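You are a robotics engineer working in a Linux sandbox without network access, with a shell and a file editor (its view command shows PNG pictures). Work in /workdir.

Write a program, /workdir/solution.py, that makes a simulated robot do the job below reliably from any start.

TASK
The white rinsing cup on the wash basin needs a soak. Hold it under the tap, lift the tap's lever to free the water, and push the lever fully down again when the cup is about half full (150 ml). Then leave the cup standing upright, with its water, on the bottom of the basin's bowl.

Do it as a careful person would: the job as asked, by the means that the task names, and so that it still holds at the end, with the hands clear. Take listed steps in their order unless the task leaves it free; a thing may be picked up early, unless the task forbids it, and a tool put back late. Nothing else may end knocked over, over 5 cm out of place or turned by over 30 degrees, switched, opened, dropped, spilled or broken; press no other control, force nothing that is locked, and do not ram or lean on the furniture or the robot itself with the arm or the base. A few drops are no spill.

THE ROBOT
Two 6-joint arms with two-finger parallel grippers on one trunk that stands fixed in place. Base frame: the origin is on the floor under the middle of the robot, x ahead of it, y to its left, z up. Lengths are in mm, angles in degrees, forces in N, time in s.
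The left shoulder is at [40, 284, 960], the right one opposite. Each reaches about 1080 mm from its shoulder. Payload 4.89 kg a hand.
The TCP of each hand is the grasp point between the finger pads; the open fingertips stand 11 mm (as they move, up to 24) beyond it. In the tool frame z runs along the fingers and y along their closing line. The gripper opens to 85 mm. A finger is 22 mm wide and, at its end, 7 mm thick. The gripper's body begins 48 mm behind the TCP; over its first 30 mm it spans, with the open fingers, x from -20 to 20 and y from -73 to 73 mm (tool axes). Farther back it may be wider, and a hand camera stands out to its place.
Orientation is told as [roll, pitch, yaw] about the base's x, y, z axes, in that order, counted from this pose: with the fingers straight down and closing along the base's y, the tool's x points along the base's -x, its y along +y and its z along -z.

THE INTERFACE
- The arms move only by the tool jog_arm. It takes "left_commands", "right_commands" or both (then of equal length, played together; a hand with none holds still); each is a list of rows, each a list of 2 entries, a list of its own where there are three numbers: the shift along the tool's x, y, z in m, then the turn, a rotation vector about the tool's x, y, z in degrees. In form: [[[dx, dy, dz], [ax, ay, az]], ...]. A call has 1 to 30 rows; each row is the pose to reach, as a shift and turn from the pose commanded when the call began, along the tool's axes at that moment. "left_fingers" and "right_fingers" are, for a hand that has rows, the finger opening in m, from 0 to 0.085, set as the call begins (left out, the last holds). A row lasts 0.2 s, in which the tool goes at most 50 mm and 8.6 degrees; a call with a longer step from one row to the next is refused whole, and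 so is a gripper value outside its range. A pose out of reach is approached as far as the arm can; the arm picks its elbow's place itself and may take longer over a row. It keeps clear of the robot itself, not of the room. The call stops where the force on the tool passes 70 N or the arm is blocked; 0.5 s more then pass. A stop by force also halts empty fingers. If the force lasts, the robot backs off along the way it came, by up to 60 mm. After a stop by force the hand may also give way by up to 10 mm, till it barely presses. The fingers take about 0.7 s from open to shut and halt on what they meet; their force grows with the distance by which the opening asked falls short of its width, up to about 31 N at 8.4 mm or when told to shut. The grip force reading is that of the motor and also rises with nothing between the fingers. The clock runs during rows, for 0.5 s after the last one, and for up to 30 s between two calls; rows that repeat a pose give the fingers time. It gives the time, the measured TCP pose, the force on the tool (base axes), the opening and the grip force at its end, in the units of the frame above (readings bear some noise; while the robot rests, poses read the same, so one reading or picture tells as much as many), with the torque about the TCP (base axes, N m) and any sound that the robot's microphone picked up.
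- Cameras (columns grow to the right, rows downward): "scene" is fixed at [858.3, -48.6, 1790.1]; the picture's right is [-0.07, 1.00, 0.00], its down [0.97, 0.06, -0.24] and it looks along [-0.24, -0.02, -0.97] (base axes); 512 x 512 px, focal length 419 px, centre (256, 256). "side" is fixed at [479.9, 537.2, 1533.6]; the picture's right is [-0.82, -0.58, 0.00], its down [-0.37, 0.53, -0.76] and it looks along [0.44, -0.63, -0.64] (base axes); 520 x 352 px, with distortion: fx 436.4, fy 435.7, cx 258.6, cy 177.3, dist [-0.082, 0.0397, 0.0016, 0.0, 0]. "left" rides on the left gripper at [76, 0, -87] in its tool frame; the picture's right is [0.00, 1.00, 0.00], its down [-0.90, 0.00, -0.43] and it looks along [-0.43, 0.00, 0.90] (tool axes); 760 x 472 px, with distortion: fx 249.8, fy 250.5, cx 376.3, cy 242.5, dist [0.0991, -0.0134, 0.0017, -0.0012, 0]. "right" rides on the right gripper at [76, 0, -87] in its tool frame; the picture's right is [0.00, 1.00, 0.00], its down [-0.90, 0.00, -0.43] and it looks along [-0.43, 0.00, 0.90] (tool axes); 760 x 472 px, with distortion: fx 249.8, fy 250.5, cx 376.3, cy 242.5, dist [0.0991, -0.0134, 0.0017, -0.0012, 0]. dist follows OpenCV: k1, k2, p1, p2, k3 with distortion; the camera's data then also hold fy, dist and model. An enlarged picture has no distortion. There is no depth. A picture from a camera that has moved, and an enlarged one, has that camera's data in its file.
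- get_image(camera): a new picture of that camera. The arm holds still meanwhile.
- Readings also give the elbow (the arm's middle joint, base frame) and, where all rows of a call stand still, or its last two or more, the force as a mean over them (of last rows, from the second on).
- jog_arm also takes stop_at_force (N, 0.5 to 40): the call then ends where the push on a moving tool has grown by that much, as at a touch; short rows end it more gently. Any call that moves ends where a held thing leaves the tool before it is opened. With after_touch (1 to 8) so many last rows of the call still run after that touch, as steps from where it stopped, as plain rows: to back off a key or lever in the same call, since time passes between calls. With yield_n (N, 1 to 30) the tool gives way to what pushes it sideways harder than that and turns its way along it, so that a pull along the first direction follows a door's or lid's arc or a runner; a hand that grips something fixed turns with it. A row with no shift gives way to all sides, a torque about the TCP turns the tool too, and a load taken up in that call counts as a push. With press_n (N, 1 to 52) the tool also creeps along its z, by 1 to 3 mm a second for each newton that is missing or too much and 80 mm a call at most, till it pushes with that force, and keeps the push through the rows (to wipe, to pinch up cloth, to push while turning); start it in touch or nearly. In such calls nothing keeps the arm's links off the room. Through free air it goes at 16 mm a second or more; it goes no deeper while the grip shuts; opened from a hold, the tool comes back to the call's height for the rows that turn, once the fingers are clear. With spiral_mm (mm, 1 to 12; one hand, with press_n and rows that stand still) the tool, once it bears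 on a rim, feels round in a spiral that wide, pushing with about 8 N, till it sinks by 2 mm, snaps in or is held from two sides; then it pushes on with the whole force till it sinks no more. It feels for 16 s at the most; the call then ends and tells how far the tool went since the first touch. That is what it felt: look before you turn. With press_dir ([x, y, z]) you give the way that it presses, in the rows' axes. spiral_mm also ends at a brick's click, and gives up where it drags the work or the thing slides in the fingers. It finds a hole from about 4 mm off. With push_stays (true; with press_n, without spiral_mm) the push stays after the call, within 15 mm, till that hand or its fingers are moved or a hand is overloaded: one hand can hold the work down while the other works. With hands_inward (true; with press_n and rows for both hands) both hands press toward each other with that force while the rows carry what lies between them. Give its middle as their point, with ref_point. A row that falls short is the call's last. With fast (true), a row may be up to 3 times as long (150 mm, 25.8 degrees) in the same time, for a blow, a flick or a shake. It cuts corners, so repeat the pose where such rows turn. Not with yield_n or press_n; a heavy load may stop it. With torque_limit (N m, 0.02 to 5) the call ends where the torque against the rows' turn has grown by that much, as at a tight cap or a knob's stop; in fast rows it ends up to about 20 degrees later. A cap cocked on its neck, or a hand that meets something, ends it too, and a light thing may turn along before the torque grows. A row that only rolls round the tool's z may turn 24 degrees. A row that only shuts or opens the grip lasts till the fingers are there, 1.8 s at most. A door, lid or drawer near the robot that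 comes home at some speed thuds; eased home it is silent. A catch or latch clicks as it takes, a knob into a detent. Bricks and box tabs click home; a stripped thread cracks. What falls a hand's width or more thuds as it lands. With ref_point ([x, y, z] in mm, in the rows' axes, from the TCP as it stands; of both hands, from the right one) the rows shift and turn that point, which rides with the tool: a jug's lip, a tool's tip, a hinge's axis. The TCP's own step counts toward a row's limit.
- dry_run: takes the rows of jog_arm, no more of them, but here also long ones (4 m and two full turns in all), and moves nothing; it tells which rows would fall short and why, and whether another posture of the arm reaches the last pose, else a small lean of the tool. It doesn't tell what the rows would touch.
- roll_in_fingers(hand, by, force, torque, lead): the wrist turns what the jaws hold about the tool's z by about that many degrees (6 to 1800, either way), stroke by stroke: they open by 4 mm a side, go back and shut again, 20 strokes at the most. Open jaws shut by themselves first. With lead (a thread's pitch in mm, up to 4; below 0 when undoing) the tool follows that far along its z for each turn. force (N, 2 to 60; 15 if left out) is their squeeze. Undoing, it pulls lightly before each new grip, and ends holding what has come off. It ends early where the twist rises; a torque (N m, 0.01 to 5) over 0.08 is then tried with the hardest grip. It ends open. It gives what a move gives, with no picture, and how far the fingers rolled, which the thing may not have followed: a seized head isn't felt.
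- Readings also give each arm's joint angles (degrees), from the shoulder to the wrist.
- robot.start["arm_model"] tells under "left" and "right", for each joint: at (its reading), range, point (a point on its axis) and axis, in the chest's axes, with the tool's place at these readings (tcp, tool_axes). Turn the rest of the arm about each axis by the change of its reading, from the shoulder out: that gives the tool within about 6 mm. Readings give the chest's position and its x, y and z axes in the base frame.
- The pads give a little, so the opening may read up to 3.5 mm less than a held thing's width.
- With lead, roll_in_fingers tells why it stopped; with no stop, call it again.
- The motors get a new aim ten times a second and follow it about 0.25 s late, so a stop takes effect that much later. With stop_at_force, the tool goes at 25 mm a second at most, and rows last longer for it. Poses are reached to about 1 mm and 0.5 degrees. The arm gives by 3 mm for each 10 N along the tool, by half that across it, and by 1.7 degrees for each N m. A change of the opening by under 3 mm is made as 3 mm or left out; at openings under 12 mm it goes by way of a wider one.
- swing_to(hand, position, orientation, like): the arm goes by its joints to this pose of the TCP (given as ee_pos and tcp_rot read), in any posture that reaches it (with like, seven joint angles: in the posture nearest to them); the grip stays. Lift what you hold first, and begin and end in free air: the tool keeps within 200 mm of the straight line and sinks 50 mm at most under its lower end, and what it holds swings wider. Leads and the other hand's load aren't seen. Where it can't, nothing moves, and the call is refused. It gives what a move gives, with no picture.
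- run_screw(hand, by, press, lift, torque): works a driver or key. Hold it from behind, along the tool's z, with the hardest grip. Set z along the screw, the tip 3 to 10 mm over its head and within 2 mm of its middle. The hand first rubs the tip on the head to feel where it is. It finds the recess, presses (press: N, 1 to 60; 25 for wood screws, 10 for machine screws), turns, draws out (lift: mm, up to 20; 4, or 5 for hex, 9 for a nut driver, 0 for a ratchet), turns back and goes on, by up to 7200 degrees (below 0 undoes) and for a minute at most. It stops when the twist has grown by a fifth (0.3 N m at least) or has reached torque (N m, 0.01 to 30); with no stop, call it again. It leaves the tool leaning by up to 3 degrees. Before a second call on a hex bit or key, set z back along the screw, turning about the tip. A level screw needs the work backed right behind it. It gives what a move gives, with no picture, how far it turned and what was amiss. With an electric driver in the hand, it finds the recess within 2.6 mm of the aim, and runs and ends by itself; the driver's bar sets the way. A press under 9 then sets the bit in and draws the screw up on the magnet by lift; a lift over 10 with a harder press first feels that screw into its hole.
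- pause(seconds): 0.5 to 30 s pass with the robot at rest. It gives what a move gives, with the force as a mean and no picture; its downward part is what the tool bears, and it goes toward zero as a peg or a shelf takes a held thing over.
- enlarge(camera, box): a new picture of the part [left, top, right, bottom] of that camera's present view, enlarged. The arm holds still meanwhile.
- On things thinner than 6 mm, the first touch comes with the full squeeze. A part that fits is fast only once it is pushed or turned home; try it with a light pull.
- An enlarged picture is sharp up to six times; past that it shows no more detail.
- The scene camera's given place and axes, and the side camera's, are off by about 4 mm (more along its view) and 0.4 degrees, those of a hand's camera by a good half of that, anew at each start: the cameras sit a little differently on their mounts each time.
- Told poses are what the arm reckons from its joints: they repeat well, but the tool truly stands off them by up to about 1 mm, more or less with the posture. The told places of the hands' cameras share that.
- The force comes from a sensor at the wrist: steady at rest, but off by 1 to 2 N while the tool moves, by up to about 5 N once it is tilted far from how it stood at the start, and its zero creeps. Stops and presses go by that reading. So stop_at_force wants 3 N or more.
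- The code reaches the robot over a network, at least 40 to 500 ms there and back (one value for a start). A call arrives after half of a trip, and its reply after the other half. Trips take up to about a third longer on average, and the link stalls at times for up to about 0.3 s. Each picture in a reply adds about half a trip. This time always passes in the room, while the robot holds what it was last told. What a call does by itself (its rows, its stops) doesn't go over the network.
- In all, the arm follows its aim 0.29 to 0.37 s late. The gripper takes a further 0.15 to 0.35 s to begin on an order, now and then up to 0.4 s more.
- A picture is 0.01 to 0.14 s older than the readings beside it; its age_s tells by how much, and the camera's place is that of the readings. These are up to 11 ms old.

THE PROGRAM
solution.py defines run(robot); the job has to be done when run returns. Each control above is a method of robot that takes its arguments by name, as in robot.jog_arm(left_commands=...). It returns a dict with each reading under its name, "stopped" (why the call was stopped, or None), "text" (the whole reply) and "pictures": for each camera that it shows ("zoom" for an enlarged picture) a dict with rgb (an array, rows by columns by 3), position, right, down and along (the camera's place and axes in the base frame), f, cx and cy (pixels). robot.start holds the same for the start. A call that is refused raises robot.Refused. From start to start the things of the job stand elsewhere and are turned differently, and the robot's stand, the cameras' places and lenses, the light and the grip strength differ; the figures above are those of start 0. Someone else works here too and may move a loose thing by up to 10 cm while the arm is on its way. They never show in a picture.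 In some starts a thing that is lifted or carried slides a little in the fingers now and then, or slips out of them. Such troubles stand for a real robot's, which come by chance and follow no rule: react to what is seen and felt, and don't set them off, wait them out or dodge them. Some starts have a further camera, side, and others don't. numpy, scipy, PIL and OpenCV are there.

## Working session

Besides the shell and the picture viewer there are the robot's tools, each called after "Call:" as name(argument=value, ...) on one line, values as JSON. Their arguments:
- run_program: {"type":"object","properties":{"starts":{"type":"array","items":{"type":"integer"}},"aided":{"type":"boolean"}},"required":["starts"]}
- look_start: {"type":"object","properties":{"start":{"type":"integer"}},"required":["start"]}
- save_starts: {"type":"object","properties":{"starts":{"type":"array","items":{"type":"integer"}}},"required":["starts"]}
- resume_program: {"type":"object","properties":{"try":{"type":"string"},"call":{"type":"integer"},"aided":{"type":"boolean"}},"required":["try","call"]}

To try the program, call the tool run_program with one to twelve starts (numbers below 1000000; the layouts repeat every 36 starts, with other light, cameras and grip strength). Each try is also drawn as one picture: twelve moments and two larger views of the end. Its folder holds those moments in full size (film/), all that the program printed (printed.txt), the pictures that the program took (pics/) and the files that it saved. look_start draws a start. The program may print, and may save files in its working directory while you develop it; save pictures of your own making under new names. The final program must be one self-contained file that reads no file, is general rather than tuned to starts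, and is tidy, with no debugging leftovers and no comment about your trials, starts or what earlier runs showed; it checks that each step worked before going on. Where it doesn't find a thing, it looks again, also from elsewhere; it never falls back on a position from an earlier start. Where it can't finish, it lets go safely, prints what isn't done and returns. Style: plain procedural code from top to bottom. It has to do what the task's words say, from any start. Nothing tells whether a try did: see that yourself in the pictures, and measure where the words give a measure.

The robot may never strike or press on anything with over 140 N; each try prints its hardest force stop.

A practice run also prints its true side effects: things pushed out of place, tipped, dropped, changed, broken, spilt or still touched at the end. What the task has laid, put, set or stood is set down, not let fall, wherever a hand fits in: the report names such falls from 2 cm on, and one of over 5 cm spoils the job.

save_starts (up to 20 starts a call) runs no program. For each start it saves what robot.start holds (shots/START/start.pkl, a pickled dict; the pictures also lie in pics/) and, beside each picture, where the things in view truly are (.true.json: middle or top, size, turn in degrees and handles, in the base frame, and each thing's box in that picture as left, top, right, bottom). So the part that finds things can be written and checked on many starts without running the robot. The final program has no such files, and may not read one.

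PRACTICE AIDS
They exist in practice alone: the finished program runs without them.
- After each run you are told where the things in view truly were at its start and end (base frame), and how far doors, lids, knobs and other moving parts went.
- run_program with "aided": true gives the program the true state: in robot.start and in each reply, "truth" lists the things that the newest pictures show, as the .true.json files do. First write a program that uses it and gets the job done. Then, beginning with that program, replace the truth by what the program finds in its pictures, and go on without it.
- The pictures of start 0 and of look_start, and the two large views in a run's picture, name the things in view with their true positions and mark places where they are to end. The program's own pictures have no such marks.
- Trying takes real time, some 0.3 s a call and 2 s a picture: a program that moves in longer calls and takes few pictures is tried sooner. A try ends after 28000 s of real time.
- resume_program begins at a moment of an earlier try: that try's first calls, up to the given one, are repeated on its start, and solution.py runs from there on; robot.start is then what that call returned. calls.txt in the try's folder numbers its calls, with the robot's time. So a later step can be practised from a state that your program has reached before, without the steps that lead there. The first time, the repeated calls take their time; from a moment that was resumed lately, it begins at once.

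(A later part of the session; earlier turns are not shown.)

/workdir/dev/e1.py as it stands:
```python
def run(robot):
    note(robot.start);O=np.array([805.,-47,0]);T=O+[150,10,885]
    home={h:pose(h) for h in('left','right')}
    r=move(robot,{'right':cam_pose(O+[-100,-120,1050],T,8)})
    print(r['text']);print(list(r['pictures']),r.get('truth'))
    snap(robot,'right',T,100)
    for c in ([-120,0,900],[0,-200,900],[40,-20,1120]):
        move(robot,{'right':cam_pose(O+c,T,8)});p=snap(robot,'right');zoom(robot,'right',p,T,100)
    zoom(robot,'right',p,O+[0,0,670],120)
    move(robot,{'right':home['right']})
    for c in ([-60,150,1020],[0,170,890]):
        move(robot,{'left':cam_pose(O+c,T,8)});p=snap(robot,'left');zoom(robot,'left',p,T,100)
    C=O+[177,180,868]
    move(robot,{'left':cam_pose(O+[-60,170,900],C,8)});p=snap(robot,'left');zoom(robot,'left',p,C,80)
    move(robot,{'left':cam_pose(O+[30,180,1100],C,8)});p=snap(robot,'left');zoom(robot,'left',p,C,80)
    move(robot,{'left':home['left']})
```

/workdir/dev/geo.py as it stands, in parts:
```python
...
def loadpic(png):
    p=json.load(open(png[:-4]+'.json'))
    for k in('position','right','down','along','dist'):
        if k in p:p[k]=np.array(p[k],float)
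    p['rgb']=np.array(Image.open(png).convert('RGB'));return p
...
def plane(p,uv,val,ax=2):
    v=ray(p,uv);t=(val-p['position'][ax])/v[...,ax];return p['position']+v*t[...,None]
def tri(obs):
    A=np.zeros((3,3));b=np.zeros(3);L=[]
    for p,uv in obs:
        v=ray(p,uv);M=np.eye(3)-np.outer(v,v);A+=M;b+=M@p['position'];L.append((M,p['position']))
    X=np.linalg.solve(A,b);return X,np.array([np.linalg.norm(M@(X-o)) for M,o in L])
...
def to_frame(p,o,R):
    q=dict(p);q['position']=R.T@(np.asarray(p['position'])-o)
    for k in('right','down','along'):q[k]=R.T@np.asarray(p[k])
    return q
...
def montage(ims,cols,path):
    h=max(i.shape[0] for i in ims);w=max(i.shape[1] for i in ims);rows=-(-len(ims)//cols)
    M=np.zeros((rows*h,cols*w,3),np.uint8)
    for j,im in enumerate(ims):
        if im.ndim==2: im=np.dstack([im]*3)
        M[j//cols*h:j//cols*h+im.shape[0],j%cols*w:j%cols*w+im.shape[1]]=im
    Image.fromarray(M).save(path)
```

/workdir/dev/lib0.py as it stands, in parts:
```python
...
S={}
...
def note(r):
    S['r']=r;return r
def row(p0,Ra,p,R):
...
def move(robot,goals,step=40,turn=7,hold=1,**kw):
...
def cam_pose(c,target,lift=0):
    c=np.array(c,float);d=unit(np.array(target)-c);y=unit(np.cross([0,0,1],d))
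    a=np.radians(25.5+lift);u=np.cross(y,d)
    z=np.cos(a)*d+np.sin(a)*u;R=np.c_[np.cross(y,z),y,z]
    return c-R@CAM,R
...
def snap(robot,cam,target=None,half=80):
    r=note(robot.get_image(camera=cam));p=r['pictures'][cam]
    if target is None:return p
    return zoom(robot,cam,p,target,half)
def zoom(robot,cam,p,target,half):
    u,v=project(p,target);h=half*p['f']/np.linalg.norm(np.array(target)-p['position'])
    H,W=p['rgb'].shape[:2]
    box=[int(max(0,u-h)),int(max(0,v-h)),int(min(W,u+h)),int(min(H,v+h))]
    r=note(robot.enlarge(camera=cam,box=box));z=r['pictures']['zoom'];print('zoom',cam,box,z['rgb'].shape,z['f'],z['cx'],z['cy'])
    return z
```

Call:
run_program(starts=[14], aided=true)

```text
start 14: the program crashed; ended at 4 s after 3 calls; force stops 0; side effects: none; picture: runs/005_start14/film.png
truly, at the start (base frame, mm): rinsing cup middle [982.0, 133.0, 867.0], turned -90.0 degrees; wash basin top [805.0, -47.0, 677.0], turned -90.0 degrees; hair oil spray spray button middle [437.0, -299.0, 759.0], slid to -0.0 (shut 0.0, open 5.0); foot spray can cap middle [483.0, -327.0, 745.0], turned -70.0 degrees; body spray can cap middle [410.0, -334.0, 713.0], turned 105.0 degrees; sheen spray can cap middle [300.0, -329.0, 735.0], turned 155.0 degrees; talc spray can cap middle [461.0, -409.0, 696.0], turned -90.0 degrees; face mist bottle spray button middle [545.0, -462.0, 724.0], slid to -0.0 (shut 0.0, open 5.0); toothbrush middle [545.0, -352.0, 664.0], turned 165.0 degrees; toothbrush middle [514.0, -364.0, 664.0], turned -123.0 degrees
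truly, at the end (base frame, mm): rinsing cup middle [982.0, 133.0, 867.0], turned -90.0 degrees; wash basin top [805.0, -47.0, 677.0], turned -90.0 degrees; face wash bottle pump middle [980.0, -217.0, 1048.0], slid to -0.0 (shut 0.0, open 14.0); basin tap lever middle [985.0, -34.0, 914.0], turned to -0.0 degrees (shut 0.0, open 26.0); face wash bottle middle [986.0, -214.0, 920.0], turned -58.0 degrees; basin tap heat collar middle [988.0, -43.0, 889.0], turned to 0.0 degrees (shut -45.0, open 45.0)
truly, parts that move: hair oil spray spray button slides from 0 (shut) to 5 (open) mm: -0 at the start, -0 to -0 on the way, -0 at the end; face mist bottle spray button slides from 0 (shut) to 5 (open) mm: -0 at the start, -0 to -0 on the way, -0 at the end; face wash bottle pump slides from 0 (shut) to 14 (open) mm: -0 at the start, -0 to -0 on the way, -0 at the end; basin tap lever turns from 0 (shut) to 26 (open) degrees: -0 at the start, -0 to -0 on the way, -0 at the end; basin tap heat collar turns from -45 (shut) to 45 (open) degrees: 0 at the start, 0 to 0 on the way, 0 at the end
 0.0]
left_contact_force: [0.0, 0.3, 0.2]
left_wrist_torque: [-0.02, -0.02, -0.02]
left_width: 85.2
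left_grip_force: 0.0
left_joint angles: [7.9, 4.1, 0.0, 82.4, 86.5, 90.0, 7.9]
left_elbow: [89.1, 409.2, 1384.0]
right_ee_pos: [799.7, -117.4, 1005.7]
right_tcp_rot: [0.1, -26.1, 27.4]
right_contact_force: [-0.9, 0.3, -0.9]
right_wrist_torque: [-0.02, -0.18, -0.04]
right_width: 85.2
right_grip_force: 0.1
right_joint angles: [10.3, 31.8, 0.0, 79.3, 136.1, 82.5, -15.5]
right_elbow: [279.0, -373.0, 1321.0]
right joints allow a turn about the tool's z of: [190.0, -160.0]
chest position: [0.1, 0.1, 960.1]
chest axes: [[1.0, 0.0001, 0.0], [-0.0001, 1.0, 0.0], [0.0, 0.0, 1.0]]
[] [{'name': 'rinsing cup', 'centre': [982.0, 133.0, 867.0], 'size': [88.0, 86.0, 96.0], 'yaw': -90.0, 'tilt': 3, 'foot_top_z': [816.0, 919.0]}, {'name': 'wash basin', 'top': [805.0, -47.0, 677.0], 'size': [220.0, 150.0], 'yaw': -90.0}, {'name': 'face wash bottle pump', 'centre': [980.0, -217.0, 1048.0], 'handles': [[985.0, -214.0, 1058.0]], 'moves': 'slides', 'axis': [0.0, 0.0, -1.0], 'now': -0.0, 'shut_open': [0.0, 14.0]}, {'name': 'basin tap lever', 'centre': [985.0, -34.0, 914.0], 'handles': [[972.0, 3.0, 932.0]], 'moves': 'turns', 'axis': [0.94, 0.33, 0.0], 'pivot': [988.0, -43.0, 905.0], 'now': -0.0, 'shut_open': [0.0, 26.0]}, {'name': 'face wash bottle', 'centre': [986.0, -214.0, 920.0], 'size': [80.0, 50.0, 200.0], 'yaw': -58.0, 'tilt': 0, 'foot_top_z': [820.0, 1020.0]}, {'name': 'basin tap heat collar', 'centre': [988.0, -43.0, 889.0], 'handles': [[988.0, -43.0, 890.0]], 'moves': 'turns', 'axis': [0.0, 0.0, -1.0], 'pivot': [988.0, -43.0, 890.0], 'now': 0.0, 'shut_open': [-45.0, 45.0]}]
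zoom right [299, 200, 453, 353] (473, 760, 3) 785.4 380.6 132.8
Traceback (most recent call last):
  File "solution.py", line 58, in run
    move(robot,{'right':cam_pose(O+c,T,8)});p=snap(robot,'right');zoom(robot,'right',p,T,100)
    ~~~~^^^^^^^^^^^^^^^^^^^^^^^^^^^^^^^^^^^
  File "solution.py", line 15, in move
    cur={h:pose(h) for h in goals};n=1
           ~~~~^^^
  File "solution.py", line 9, in pose
    r=S['r'];return np.array(r[h+'_ee_pos'],float),Rot.from_euler('xyz',r[h+'_tcp_rot'],degrees=True).as_matrix()@R0
                             ~^^^^^^^^^^^^^
KeyError: 'right_ee_pos'
```

```bash
cd /workdir; python3 - <<'E'
s=open('dev/lib0.py').read()
s=s.replace("    S['r']=r;return r","    if 'left_ee_pos' in r:S['r']=r\n    return r")
open('dev/lib0.py','w').write(s)
s=open('dev/e1.py').read()
s=s.replace("    print(r['text']);print(list(r['pictures']),r.get('truth'))\n","")
open('dev/e1.py','w').write(s)
E
cat dev/lib0.py dev/e1.py > solution.py; ls -R runs/005_start14; cat runs/005_start14/calls.txt
```

```text
runs/005_start14:
calls.txt
film
film.png
pics
printed.txt
solution.py

runs/005_start14/film:
00_0s.png
01_0s.png
02_0s.png
03_0s.png
04_0s.png
05_0s.png
06_4s.png
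07_4s.png
08_4s.png
09_4s.png
10_4s.png
11_4s.png

runs/005_start14/pics:
000_left.json
000_left.png
000_right.json
000_right.png
000_scene.json
000_scene.png
000_side.json
000_side.png
002_right.json
002_right.png
003_zoom.json
003_zoom.png
1 2.7 s jog_arm
2 3.1 s get_image
3 3.7 s enlarge
```

Call:
run_program(starts=[14], aided=true)

```text
start 14: the program ran to its end; ended at 39 s after 27 calls; force stops 0; side effects: none; picture: runs/006_start14/film.png
truly, at the start (base frame, mm): rinsing cup middle [982.0, 133.0, 867.0], turned -90.0 degrees; wash basin top [805.0, -47.0, 677.0], turned -90.0 degrees; hair oil spray spray button middle [437.0, -299.0, 759.0], slid to -0.0 (shut 0.0, open 5.0); foot spray can cap middle [483.0, -327.0, 745.0], turned -70.0 degrees; body spray can cap middle [410.0, -334.0, 713.0], turned 105.0 degrees; sheen spray can cap middle [300.0, -329.0, 735.0], turned 155.0 degrees; talc spray can cap middle [461.0, -409.0, 696.0], turned -90.0 degrees; face mist bottle spray button middle [545.0, -462.0, 724.0], slid to -0.0 (shut 0.0, open 5.0); toothbrush middle [545.0, -352.0, 664.0], turned 165.0 degrees; toothbrush middle [514.0, -364.0, 664.0], turned -123.0 degrees
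truly, at the end (base frame, mm): rinsing cup middle [982.0, 133.0, 867.0], turned -90.0 degrees; wash basin top [805.0, -47.0, 677.0], turned -90.0 degrees; hair oil spray spray button middle [437.0, -299.0, 759.0], slid to -0.0 (shut 0.0, open 5.0); foot spray can cap middle [483.0, -327.0, 745.0], turned -70.0 degrees; body spray can cap middle [410.0, -334.0, 713.0], turned 105.0 degrees; sheen spray can cap middle [300.0, -329.0, 735.0], turned 155.0 degrees; talc spray can cap middle [461.0, -409.0, 696.0], turned -90.0 degrees; face mist bottle spray button middle [545.0, -462.0, 724.0], slid to -0.0 (shut 0.0, open 5.0); toothbrush middle [545.0, -352.0, 664.0], turned 165.0 degrees; toothbrush middle [514.0, -364.0, 664.0], turned -123.0 degrees
truly, parts that move: hair oil spray spray button slides from 0 (shut) to 5 (open) mm: -0 at the start, -0 to -0 on the way, -0 at the end; face mist bottle spray button slides from 0 (shut) to 5 (open) mm: -0 at the start, -0 to -0 on the way, -0 at the end; face wash bottle pump slides from 0 (shut) to 14 (open) mm: -0 at the start, -0 to -0 on the way, -0 at the end; basin tap lever turns from 0 (shut) to 26 (open) degrees: -0 at the start, -0 to -0 on the way, -0 at the end; basin tap heat collar turns from -45 (shut) to 45 (open) degrees: 0 at the start, 0 to 0 on the way, 0 at the end
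t 2.7 right at [ 799.8 -117.6 1005.6] err [0.26 0.24 0.2 ] rot err 0.19 F [-0.8, 0.5, -0.9] T [-0.05, -0.18, -0.05] w 85.2 0.1 [10.2, 31.8, 0.0, 79.3, 136.2, 82.3, -15.5]
zoom right [299, 200, 453, 353] (473, 760, 3) 785.4 380.6 132.8
t 6.3 right at [799.9 -43.2 908.7] err [-0.19 -0.46 -0.29] rot err 0.14 F [-1.2, 1.7, -1.8] T [-0.12, -0.34, -0.2] w 85.2 0.1 [22.4, 46.4, 0.0, 89.0, 186.9, 106.1, 12.3]
zoom right [284, 185, 469, 371] (473, 760, 3) 648.7 379.1 148.1
t 10.3 right at [ 871.9 -153.8  908.7] err [-0.05 -0.54  0.01] rot err 0.20 F [-2.1, 0.8, -0.8] T [0.02, -0.25, -0.25] w 85.2 0.1 [-2.1, 47.6, 0.0, 82.3, 166.0, 48.1, -42.2]
zoom right [280, 180, 474, 374] (473, 760, 3) 622.4 377.9 154.5
t 14.5 right at [897.7 -73.2 997.7] err [ -8.85 -22.99 -25.99] rot err 16.46 F [0.3, -0.2, -0.6] T [0.05, 0.02, -0.01] w 85.2 0.0 [12.7, 68.1, 0.0, 5.7, 79.3, 85.2, -10.5]
zoom right [277, 169, 482, 374] (473, 760, 3) 589.1 372.4 171.5
zoom right [332, 17, 478, 163] (473, 760, 3) 878.9 281.6 745.8
t 19.9 right at [ 516.7 -216.6 1090.5] err [0.  0.1 1. ] rot err 0.25 F [0.5, -0.4, -0.2] T [0.04, 0.09, -0.01] w 85.2 0.1 [8.6, -0.9, 0.0, 98.6, 97.7, 90.2, 8.6]
t 23.1 left at [835.2  43.5 979.3] err [ 0.17  0.52 -0.24] rot err 0.18 F [-0.4, -0.6, -0.6] T [0.12, -0.12, 0.06] w 85.2 0.1 [14.4, 41.0, 0.0, 68.9, 136.8, 81.1, -17.0]
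zoom left [288, 191, 463, 365] (473, 760, 3) 692.6 381.8 141.8
t 26.5 left at [883.8  39.  902.4] err [ 0.27 -0.24 -0.34] rot err 0.15 F [-0.8, -1.5, -0.4] T [0.21, -0.15, 0.21] w 85.2 0.0 [8.3, 53.8, 0.0, 75.0, 177.1, 59.0, -24.5]
zoom left [263, 164, 491, 391] (473, 760, 3) 534.3 378.1 166.1
t 30.5 left at [860.1 127.1 901.2] err [-0.32 -0.77  1.29] rot err 0.22 F [-2.1, -1.1, -2.5] T [0.2, -0.53, 0.12] w 85.2 0.1 [14.6, 47.5, 0.0, 84.2, 179.3, 102.7, 11.6]
zoom left [293, 193, 460, 360] (473, 760, 3) 720.6 379.0 142.0
t 34.3 left at [ 905.   133.  1001.2] err [ -4.25   0.   -10.3 ] rot err 4.86 F [-0.2, 0.3, -0.2] T [0.0, -0.07, -0.02] w 85.2 0.1 [10.4, 67.5, 0.0, 5.7, 76.8, 90.9, 10.8]
zoom left [300, 199, 450, 349] (473, 760, 3) 800.6 383.7 138.6
t 38.9 left at [ 558.6  216.4 1168.1] err [0.2 0.8 1.9] rot err 0.10 F [0.5, -0.1, -0.1] T [0.05, 0.07, -0.02] w 85.2 0.0 [7.9, 4.2, 0.0, 82.0, 86.1, 90.1, 7.9]
```

```bash
cd /workdir/dev; ls ../runs/006_start14/pics/*.png; python3 -c "
from geo import *
fs=sorted(glob.glob('../runs/006_start14/pics/*zoom.png'))
ims=[]
for f in fs:
    im=loadpic(f)['rgb'][:,100:660].copy();cv2.putText(im,f[-12:-9],(5,20),0,.6,(255,255,0));ims.append(im)
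montage(ims,3,'../v/a.png')
"
```

```text
../runs/006_start14/pics/000_left.png
../runs/006_start14/pics/000_right.png
../runs/006_start14/pics/000_scene.png
../runs/006_start14/pics/000_side.png
../runs/006_start14/pics/002_right.png
../runs/006_start14/pics/003_zoom.png
../runs/006_start14/pics/006_right.png
../runs/006_start14/pics/007_zoom.png
../runs/006_start14/pics/009_right.png
../runs/006_start14/pics/010_zoom.png
../runs/006_start14/pics/013_right.png
../runs/006_start14/pics/014_zoom.png
../runs/006_start14/pics/015_zoom.png
../runs/006_start14/pics/019_left.png
../runs/006_start14/pics/020_zoom.png
../runs/006_start14/pics/023_left.png
../runs/006_start14/pics/024_zoom.png
../runs/006_start14/pics/026_left.png
../runs/006_start14/pics/027_zoom.png
../runs/006_start14/pics/030_left.png
../runs/006_start14/pics/031_zoom.png
```

View /workdir/v/a.png

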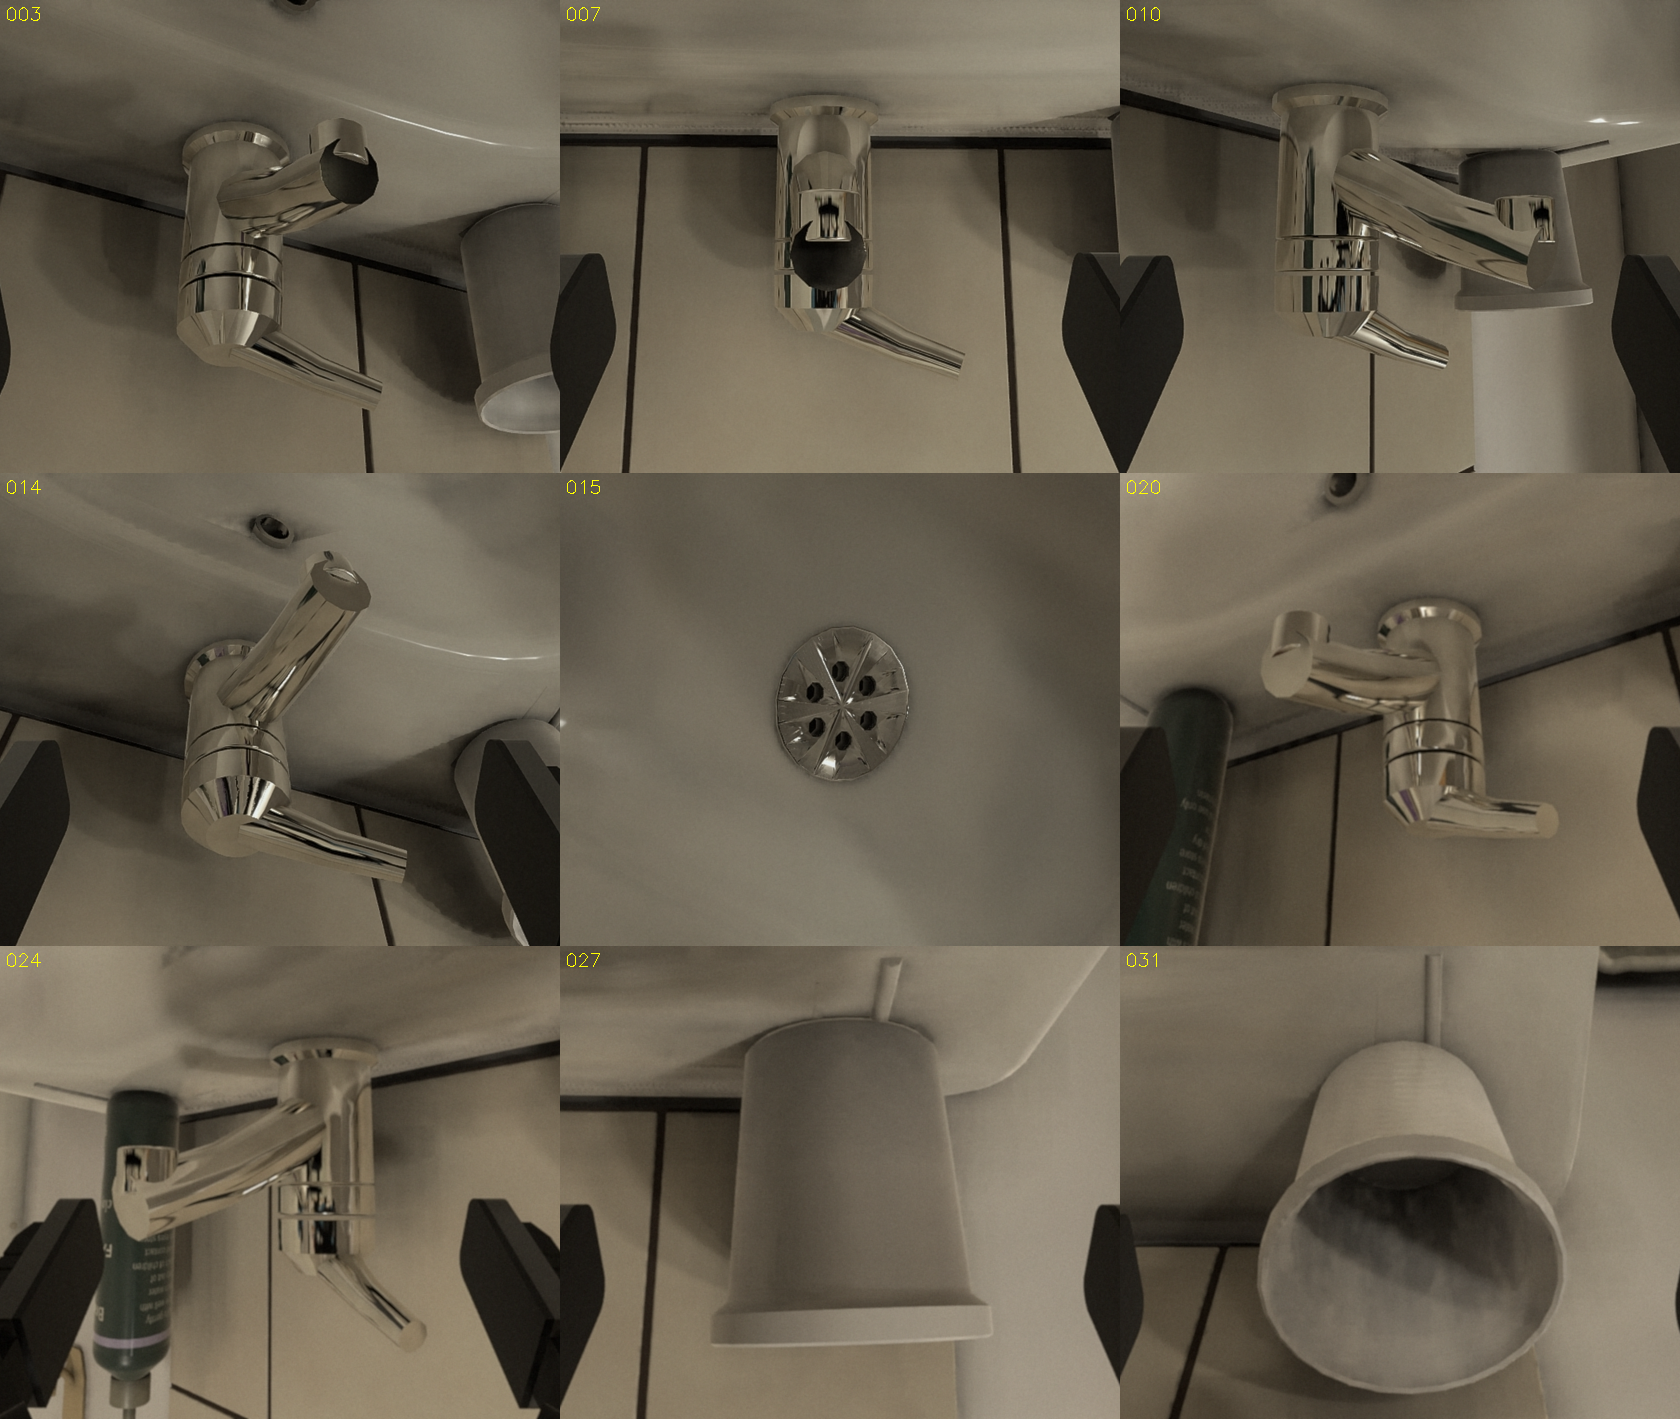

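```bash
cd /workdir/dev; cat > t1.py <<'E'
from geo import *
O=np.array([805,-47,0.])
P={int(f[-12:-9]):to_frame(loadpic(f),O,np.eye(3)) for f in glob.glob('../runs/006_start14/pics/*zoom.png')}
def T(name,**k): print(name,*tri([(P[int(a[1:])],b) for a,b in k.items()]))
if __name__=='__main__':
  T('lever tip',p3=(481,392),p7=(502,364),p10=(427,356),p14=(505,393),p20=(527,348),p24=(509,388))
  T('lever tip R',p3=(481,392),p7=(502,364),p10=(427,356),p14=(505,393))
  T('lever tip L',p20=(527,348),p24=(509,388))
  T('aerator',p7=(366,191),p10=(505,197),p24=(247,203))
  T('spout end',p3=(449,172),p7=(368,255),p14=(440,112),p20=(267,200))
  T('top',p14=(325,362),p3=(315,352))
  T('base',p7=(364,110),p10=(311,104),p24=(425,110))
  T('overflow',p14=(375,55),p20=(324,12))
  for n,uv in dict(tipA=(503,352),tipB=(498,376),kneeA=(432,333),kneeB=(425,355),rootA=(400,313),rootB=(378,332)).items(): 
    print(n,plane(P[7],uv,170 if 'tip' in n else 175,0))
  for n,uv in dict(aerL=(340,192),aerR=(391,192),spL=(331,255),spR=(406,255),spT=(368,291)).items(): print(n,plane(P[7],uv,88,0))
  for n,uv in dict(bodyL=(316,200),bodyR=(411,200),g1=(316,240),g2=(316,271),sh=(316,308),topL=(345,332),footL=(310,112),footR=(420,112)).items(): print(n,plane(P[7],uv,183,0))
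  for n,uv in dict(botL=(286,110),botR=(474,102),neckL=(268,352),neckR=(514,343),lipL=(252,372),lipR=(532,361),topL=(251,398),topR=(532,388)).items(): print(n,plane(P[27],uv,177,0))
  for n,uv in dict(L=(238,322),R=(545,318),F=(392,208),B=(388,448)).items(): print(n,plane(P[31],uv,916))
  for n,uv in dict(L=(315,232),R=(450,226),F=(382,153),B=(378,308),c=(381,232),h1=(381,197),h2=(382,267),h3=(355,218),h4=(408,246)).items(): print(n,plane(P[15],uv,677),plane(P[15],uv,668))
E
python3 t1.py
```

```text
lever tip [162.3  61.8 935.6] [0.2 0.6 1.2 1.5 0.7 1.3]
lever tip R [162.3  61.9 935.7] [0.3 0.7 1.2 1.4]
lever tip L [163.4  61.1 935.2] [1. 1.]
aerator [ 92.3   3.3 872.1] [0.4 0.5 0.7]
spout end [ 87.2   3.7 893.1] [0.6 0.4 1.2 2. ]
top [186.7  -0.8 921.2] [0.5 0.5]
base [184.8   3.7 821.5] [1.  0.4 0.7]
overflow [114.6   0.1 774.6] [1.4 1.4]
tipA [170.   63.7 931.2]
tipB [170.   61.2 941.1]
kneeA [175.   33.7 923.7]
kneeB [175.   30.5 932.9]
rootA [175.   19.6 915.2]
rootB [175.    9.9 923.2]
aerL [ 88.   -5.4 872.7]
aerR [ 88.   10.9 872.6]
spL [ 88.   -8.  892.7]
spR [ 88.   15.6 892.6]
spT [ 88.    3.7 903.7]
bodyL [183.  -18.8 864.5]
bodyR [183.   25.6 864.2]
g1 [183.  -18.4 882.9]
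g2 [183.  -18.1 897. ]
sh [183.  -17.8 913.4]
topL [183.   -4.6 923.9]
footL [183.  -22.5 822.3]
footR [183.   30.3 821.7]
botL [177.  147.5 823.1]
botR [177.  212.8 819.1]
neckL [177.  144.8 903.1]
neckR [177.  222.9 900.2]
lipL [177.  140.1 909.1]
lipR [177.  228.4 905.7]
topL [177.  140.2 916.8]
topR [177.  228.  913.9]
L [169. 141. 916.]
R [167.5 224.9 916. ]
F [131.4 182.7 916. ]
B [219.4 182.4 916. ]
L [ 11.8 -25.1 677. ] [ 11.7 -24.2 668. ]
R [-11.4  23.1 677. ] [-12.1  25.1 668. ]
F [-21.8 -12.6 677. ] [-22.7 -11.4 668. ]
B [ 25.9  10.  677. ] [ 26.1  11.7 668. ]
c [  1.4  -1.2 677. ] [  1.    0.3 668. ]
h1 [ -9.1  -6.5 677. ] [ -9.7  -5.2 668. ]
h2 [ 12.    4.7 677. ] [ 11.9   6.3 668. ]
h3 [  1.3 -12.7 677. ] [  0.9 -11.5 668. ]
h4 [  1.3  11.  677. ] [  1.   12.7 668. ]
```

View /workdir/runs/006_start14/film.png

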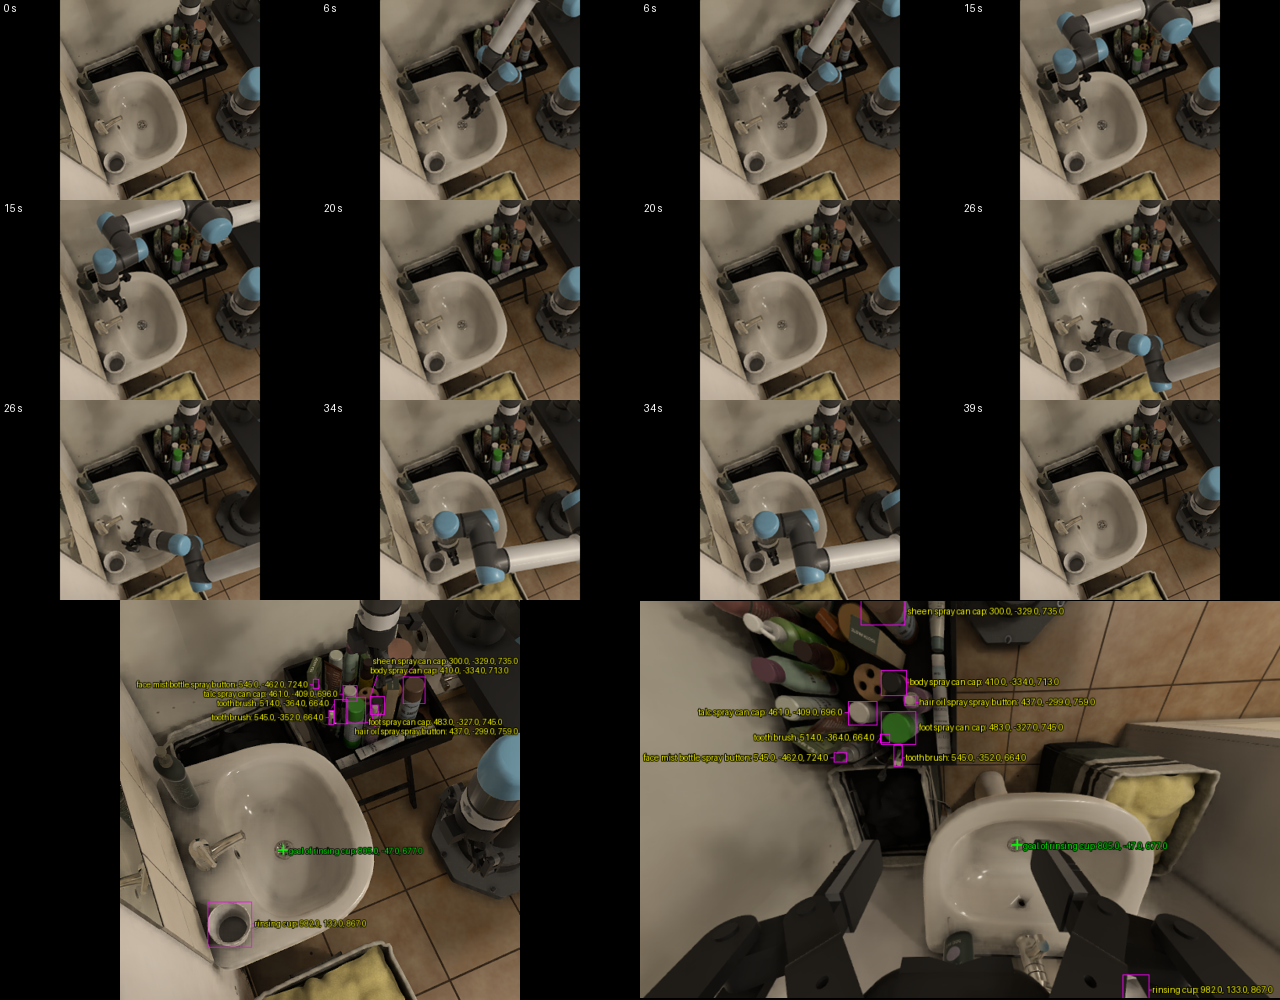

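```bash
cd /workdir
cat >> dev/lib0.py <<'E'
def thing(r,name):
    return next((t for t in r.get('truth',[]) if t['name']==name),None)
def grasp_pose(c,phi,tau,rho,r=39.5,dz=0):
    phi,tau,rho=np.radians([phi,tau,rho]);er=np.array([np.cos(phi),np.sin(phi),0]);et=np.array([np.sin(phi),-np.cos(phi),0]);up=np.array([0,0,1.])
    w=-np.cos(rho)*up-np.sin(rho)*er;y=np.cos(rho)*er-np.sin(rho)*up;z=np.cos(tau)*w+np.sin(tau)*et
    return np.array(c)+(r+10*np.tan(rho))*er-12*np.sin(tau)*et+dz*up,np.c_[np.cross(y,z),y,z]
def fingers(robot,h,w,n=1):
    r=note(robot.jog_arm(**{h+'_commands':[[[0,0,0],[0,0,0]]]*n,h+'_fingers':w/1000}))
    print('fingers',h,r[h+'_width'],r[h+'_grip_force'],'F',r[h+'_contact_force'],'T',r[h+'_wrist_torque'],r['stopped']);return r
E
cat > dev/e2.py <<'E'
def run(robot):
    note(robot.start);O=np.array([805.,-47,0])
    cup=thing(robot.start,'rinsing cup')
    move(robot,{'right':cam_pose(O+[-90,-40,900],cup['centre'],8)})
    for tau,rho,dz in((35,5,0),(35,15,0),(20,5,0),(20,15,0),(35,5,8)):
        print('=====',tau,rho,dz)
        c=np.array(cup['centre'])+[0,0,48]
        p,R=grasp_pose(c,90,tau,rho,dz=dz)
        move(robot,{'left':(p+[0,0,60],R)},left_fingers=.036)
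        move(robot,{'left':(p,R)},step=15)
        fingers(robot,'left',0,6)
        snap(robot,'left');print(thing(S['r'],'rinsing cup'))
        move(robot,{'left':(p+[-20,0,30],R)},step=10,hold=3)
        snap(robot,'right',np.array(cup['centre'])+[-20,10,45],90);print(thing(S['r'],'rinsing cup'))
        move(robot,{'left':(p+[0,0,1],R)},step=10)
        fingers(robot,'left',36,4)
        move(robot,{'left':(p+[0,0,60],R)},step=15)
        snap(robot,'left');cup=thing(S['r'],'rinsing cup');print(cup)
E
cat dev/lib0.py dev/e2.py > solution.py
```

```text
(no output)
```

Call:
run_program(starts=[27], aided=true)

```text
start 27: the program ran to its end; ended at 80 s after 56 calls; force stops 0; side effects: none; picture: runs/007_start27/film.png
truly, at the start (base frame, mm): rinsing cup middle [981.0, 89.0, 868.0], turned 6.0 degrees; wash basin top [805.0, -47.0, 677.0], turned -90.0 degrees; foot spray can cap middle [483.0, -327.0, 745.0], turned -70.0 degrees; face wash bottle pump middle [980.0, -217.0, 1048.0], slid to -0.0 (shut 0.0, open 14.0); hair oil spray spray button middle [437.0, -299.0, 759.0], slid to -0.0 (shut 0.0, open 5.0); face wash bottle middle [986.0, -214.0, 920.0], turned -58.0 degrees; face mist bottle spray button middle [545.0, -462.0, 724.0], slid to -0.0 (shut 0.0, open 5.0); body spray can cap middle [410.0, -334.0, 713.0], turned 105.0 degrees; toothbrush middle [545.0, -352.0, 664.0], turned 165.0 degrees; toothbrush middle [565.0, -376.0, 664.0], turned 94.0 degrees; toothbrush middle [514.0, -364.0, 664.0], turned -123.0 degrees; talc spray can cap middle [461.0, -409.0, 696.0], turned -90.0 degrees; toothbrush middle [548.0, -404.0, 664.0], turned 22.0 degrees; toothbrush middle [516.0, -396.0, 664.0], turned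 -50.0 degrees
truly, at the end (base frame, mm): rinsing cup middle [999.0, 118.0, 868.0], turned 26.0 degrees; wash basin top [805.0, -47.0, 677.0], turned -90.0 degrees; basin tap lever middle [985.0, -34.0, 914.0], turned to -0.0 degrees (shut 0.0, open 26.0); basin tap heat collar middle [988.0, -43.0, 889.0], turned to 0.0 degrees (shut -45.0, open 45.0); face wash bottle middle [986.0, -214.0, 920.0], turned -58.0 degrees; face wash bottle pump middle [980.0, -217.0, 1048.0], slid to -0.0 (shut 0.0, open 14.0); basin stop valve middle [995.0, 18.0, 520.0], turned to 90.0 degrees (shut 0.0, open 90.0)
truly, parts that move: face wash bottle pump slides from 0 (shut) to 14 (open) mm: -0 at the start, -0 to -0 on the way, -0 at the end; hair oil spray spray button slides from 0 (shut) to 5 (open) mm: -0 at the start, -0 to -0 on the way, -0 at the end; face mist bottle spray button slides from 0 (shut) to 5 (open) mm: -0 at the start, -0 to -0 on the way, -0 at the end; basin tap lever turns from 0 (shut) to 26 (open) degrees: -0 at the start, -0 to -0 on the way, -0 at the end; basin tap heat collar turns from -45 (shut) to 45 (open) degrees: 0 at the start, 0 to 0 on the way, 0 at the end; basin stop valve turns from 0 (shut) to 90 (open) degrees: 90 at the start, 90 to 90 on the way, 90 at the end
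up', 'centre': [998.0, 111.0, 868.0], 'size': [88.0, 86.0, 96.0], 'yaw': 24.0, 'tilt': 0, 'foot_top_z': [820.0, 916.0]}
t 58.9 left at [972.4 149.9 945.7] err [ 0.5  -0.28 -0.3 ] rot err 0.29 F [-0.4, 0.7, -0.7] T [-0.09, -0.08, -0.01] w 8.1 23.0 [5.3, 58.9, 0.0, 38.5, 119.2, 78.0, 10.5]
zoom right [328, 247, 464, 382] (473, 760, 3) 904.2 310.0 -16.0
{'name': 'rinsing cup', 'centre': [978.0, 112.0, 896.0], 'size': [88.0, 86.0, 96.0], 'yaw': 24.0, 'tilt': 2, 'foot_top_z': [845.0, 946.0]}
t 61.2 left at [991.3 150.4 918.4] err [-0.6   0.22  1.4 ] rot err 0.49 F [-1.3, 0.9, 2.4] T [-0.26, -0.06, -0.04] w 8.1 22.7 [5.0, 63.9, 0.0, 33.0, 118.7, 77.4, 9.7]
fingers left 36.0 0.0 F [-0.8, 0.9, -0.2] T [-0.13, -0.14, 0.0] None
t 65.0 left at [991.7 150.  976.4] err [-0.2  -0.18  0.4 ] rot err 0.21 F [-0.5, 0.6, -0.3] T [-0.08, -0.1, -0.01] w 36.0 0.1 [5.1, 63.1, 0.0, 26.1, 111.2, 77.6, 10.3]
{'name': 'rinsing cup', 'centre': [997.0, 113.0, 868.0], 'size': [88.0, 86.0, 96.0], 'yaw': 24.0, 'tilt': 0, 'foot_top_z': [820.0, 916.0]}
===== 35 5 8
t 66.8 left at [989.8 153.4 983.6] err [-0.32  0.03 -0.4 ] rot err 0.18 F [0.1, 0.7, -0.6] T [-0.07, -0.08, -0.04] w 36.0 0.1 [8.2, 55.9, 0.0, 45.3, 136.6, 90.6, 9.6]
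t 68.6 left at [990.1 153.8 924.4] err [-0.02  0.43  0.4 ] rot err 0.36 F [-0.2, 0.8, 0.1] T [-0.1, -0.05, -0.01] w 36.0 0.2 [8.2, 58.7, 0.0, 48.5, 142.3, 90.9, 9.4]
fingers left 7.5 23.6 F [0.2, 0.4, 1.0] T [-0.16, -0.04, 0.0] None
{'name': 'rinsing cup', 'centre': [998.0, 114.0, 868.0], 'size': [88.0, 86.0, 96.0], 'yaw': 25.0, 'tilt': 0, 'foot_top_z': [820.0, 916.0]}
t 73.7 left at [970.2 153.8 953.3] err [ 0.08  0.43 -0.7 ] rot err 0.29 F [0.4, 0.9, -1.3] T [-0.1, -0.05, -0.07] w 6.7 22.6 [8.4, 54.0, 0.0, 53.2, 142.4, 90.9, 9.7]
zoom right [332, 248, 465, 382] (473, 760, 3) 911.2 300.3 -19.7
{'name': 'rinsing cup', 'centre': [979.0, 120.0, 892.0], 'size': [88.0, 86.0, 96.0], 'yaw': 25.0, 'tilt': 8, 'foot_top_z': [836.0, 948.0]}
t 75.9 left at [990.1 152.9 928.2] err [-0.02 -0.47  3.2 ] rot err 0.64 F [-1.3, 1.8, 3.3] T [-0.24, -0.09, -0.06] w 7.2 22.5 [8.1, 58.4, 0.0, 48.9, 142.9, 90.2, 9.7]
fingers left 36.0 0.0 F [-0.6, 0.8, -0.3] T [-0.1, -0.12, -0.02] None
t 80.2 left at [990.3 153.  981.4] err [ 0.18 -0.37 -2.6 ] rot err 0.35 F [-0.6, 0.8, -1.0] T [-0.11, -0.16, -0.06] w 36.0 0.1 [8.3, 56.3, 0.0, 44.6, 135.8, 90.8, 9.5]
{'name': 'rinsing cup', 'centre': [999.0, 118.0, 868.0], 'size': [88.0, 86.0, 96.0], 'yaw': 26.0, 'tilt': 0, 'foot_top_z': [820.0, 916.0]}
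```

```bash
cd /workdir/dev; grep -E "====|fingers|rinsing" ../runs/007_start27/printed.txt | sed "s/'name': 'rinsing cup', //; s/'size.*96.0\], //"; python3 -c "
from geo import *
fs=sorted(glob.glob('../runs/007_start27/pics/*zoom.png'))
ims=[]
for f in fs:
    im=loadpic(f)['rgb'][::-1,::-1][:,110:650].copy();cv2.putText(im,f[-12:-9],(5,20),0,.6,(255,255,0));ims.append(im)
f=sorted(glob.glob('../runs/007_start27/pics/*left.png'))[3];ims.append(loadpic(f)['rgb'][:,60:600].copy())
montage(ims,3,'../v/a.png')
"
```

```text
===== 35 5 0
fingers left 9.9 23.0 F [0.0, 1.0, 0.9] T [-0.15, -0.11, -0.01] None
{'centre': [984.0, 90.0, 868.0], 'yaw': 10.0, 'tilt': 0, 'foot_top_z': [819.0, 916.0]}
{'centre': [972.0, 108.0, 883.0], 'yaw': 9.0, 'tilt': 24, 'foot_top_z': [815.0, 952.0]}
fingers left 36.5 0.1 F [0.0, 0.7, -0.3] T [-0.1, -0.05, -0.01] None
{'centre': [993.0, 93.0, 868.0], 'yaw': 20.0, 'tilt': 0, 'foot_top_z': [820.0, 916.0]}
===== 35 15 0
fingers left 9.3 22.8 F [-0.5, 1.0, 0.1] T [-0.08, -0.13, -0.02] None
{'centre': [994.0, 94.0, 869.0], 'yaw': 21.0, 'tilt': 1, 'foot_top_z': [819.0, 918.0]}
{'centre': [973.0, 95.0, 898.0], 'yaw': 20.0, 'tilt': 1, 'foot_top_z': [849.0, 947.0]}
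fingers left 36.0 0.1 F [-0.7, 0.9, -0.2] T [-0.11, -0.12, -0.03] None
{'centre': [994.0, 97.0, 868.0], 'yaw': 21.0, 'tilt': 0, 'foot_top_z': [820.0, 916.0]}
===== 20 5 0
fingers left 9.6 23.2 F [-0.1, 0.4, 1.4] T [-0.22, -0.02, -0.01] None
{'centre': [995.0, 100.0, 868.0], 'yaw': 22.0, 'tilt': 0, 'foot_top_z': [820.0, 916.0]}
{'centre': [976.0, 109.0, 891.0], 'yaw': 20.0, 'tilt': 13, 'foot_top_z': [831.0, 951.0]}
fingers left 36.0 0.1 F [0.3, 0.6, 0.2] T [-0.08, 0.03, 0.0] None
{'centre': [996.0, 108.0, 868.0], 'yaw': 22.0, 'tilt': 0, 'foot_top_z': [820.0, 916.0]}
===== 20 15 0
fingers left 8.1 22.8 F [-0.5, 0.6, 1.3] T [-0.18, -0.09, -0.03] None
{'centre': [998.0, 111.0, 868.0], 'yaw': 24.0, 'tilt': 0, 'foot_top_z': [820.0, 916.0]}
{'centre': [978.0, 112.0, 896.0], 'yaw': 24.0, 'tilt': 2, 'foot_top_z': [845.0, 946.0]}
fingers left 36.0 0.0 F [-0.8, 0.9, -0.2] T [-0.13, -0.14, 0.0] None
{'centre': [997.0, 113.0, 868.0], 'yaw': 24.0, 'tilt': 0, 'foot_top_z': [820.0, 916.0]}
===== 35 5 8
fingers left 7.5 23.6 F [0.2, 0.4, 1.0] T [-0.16, -0.04, 0.0] None
{'centre': [998.0, 114.0, 868.0], 'yaw': 25.0, 'tilt': 0, 'foot_top_z': [820.0, 916.0]}
{'centre': [979.0, 120.0, 892.0], 'yaw': 25.0, 'tilt': 8, 'foot_top_z': [836.0, 948.0]}
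fingers left 36.0 0.0 F [-0.6, 0.8, -0.3] T [-0.1, -0.12, -0.02] None
{'centre': [999.0, 118.0, 868.0], 'yaw': 26.0, 'tilt': 0, 'foot_top_z': [820.0, 916.0]}
```

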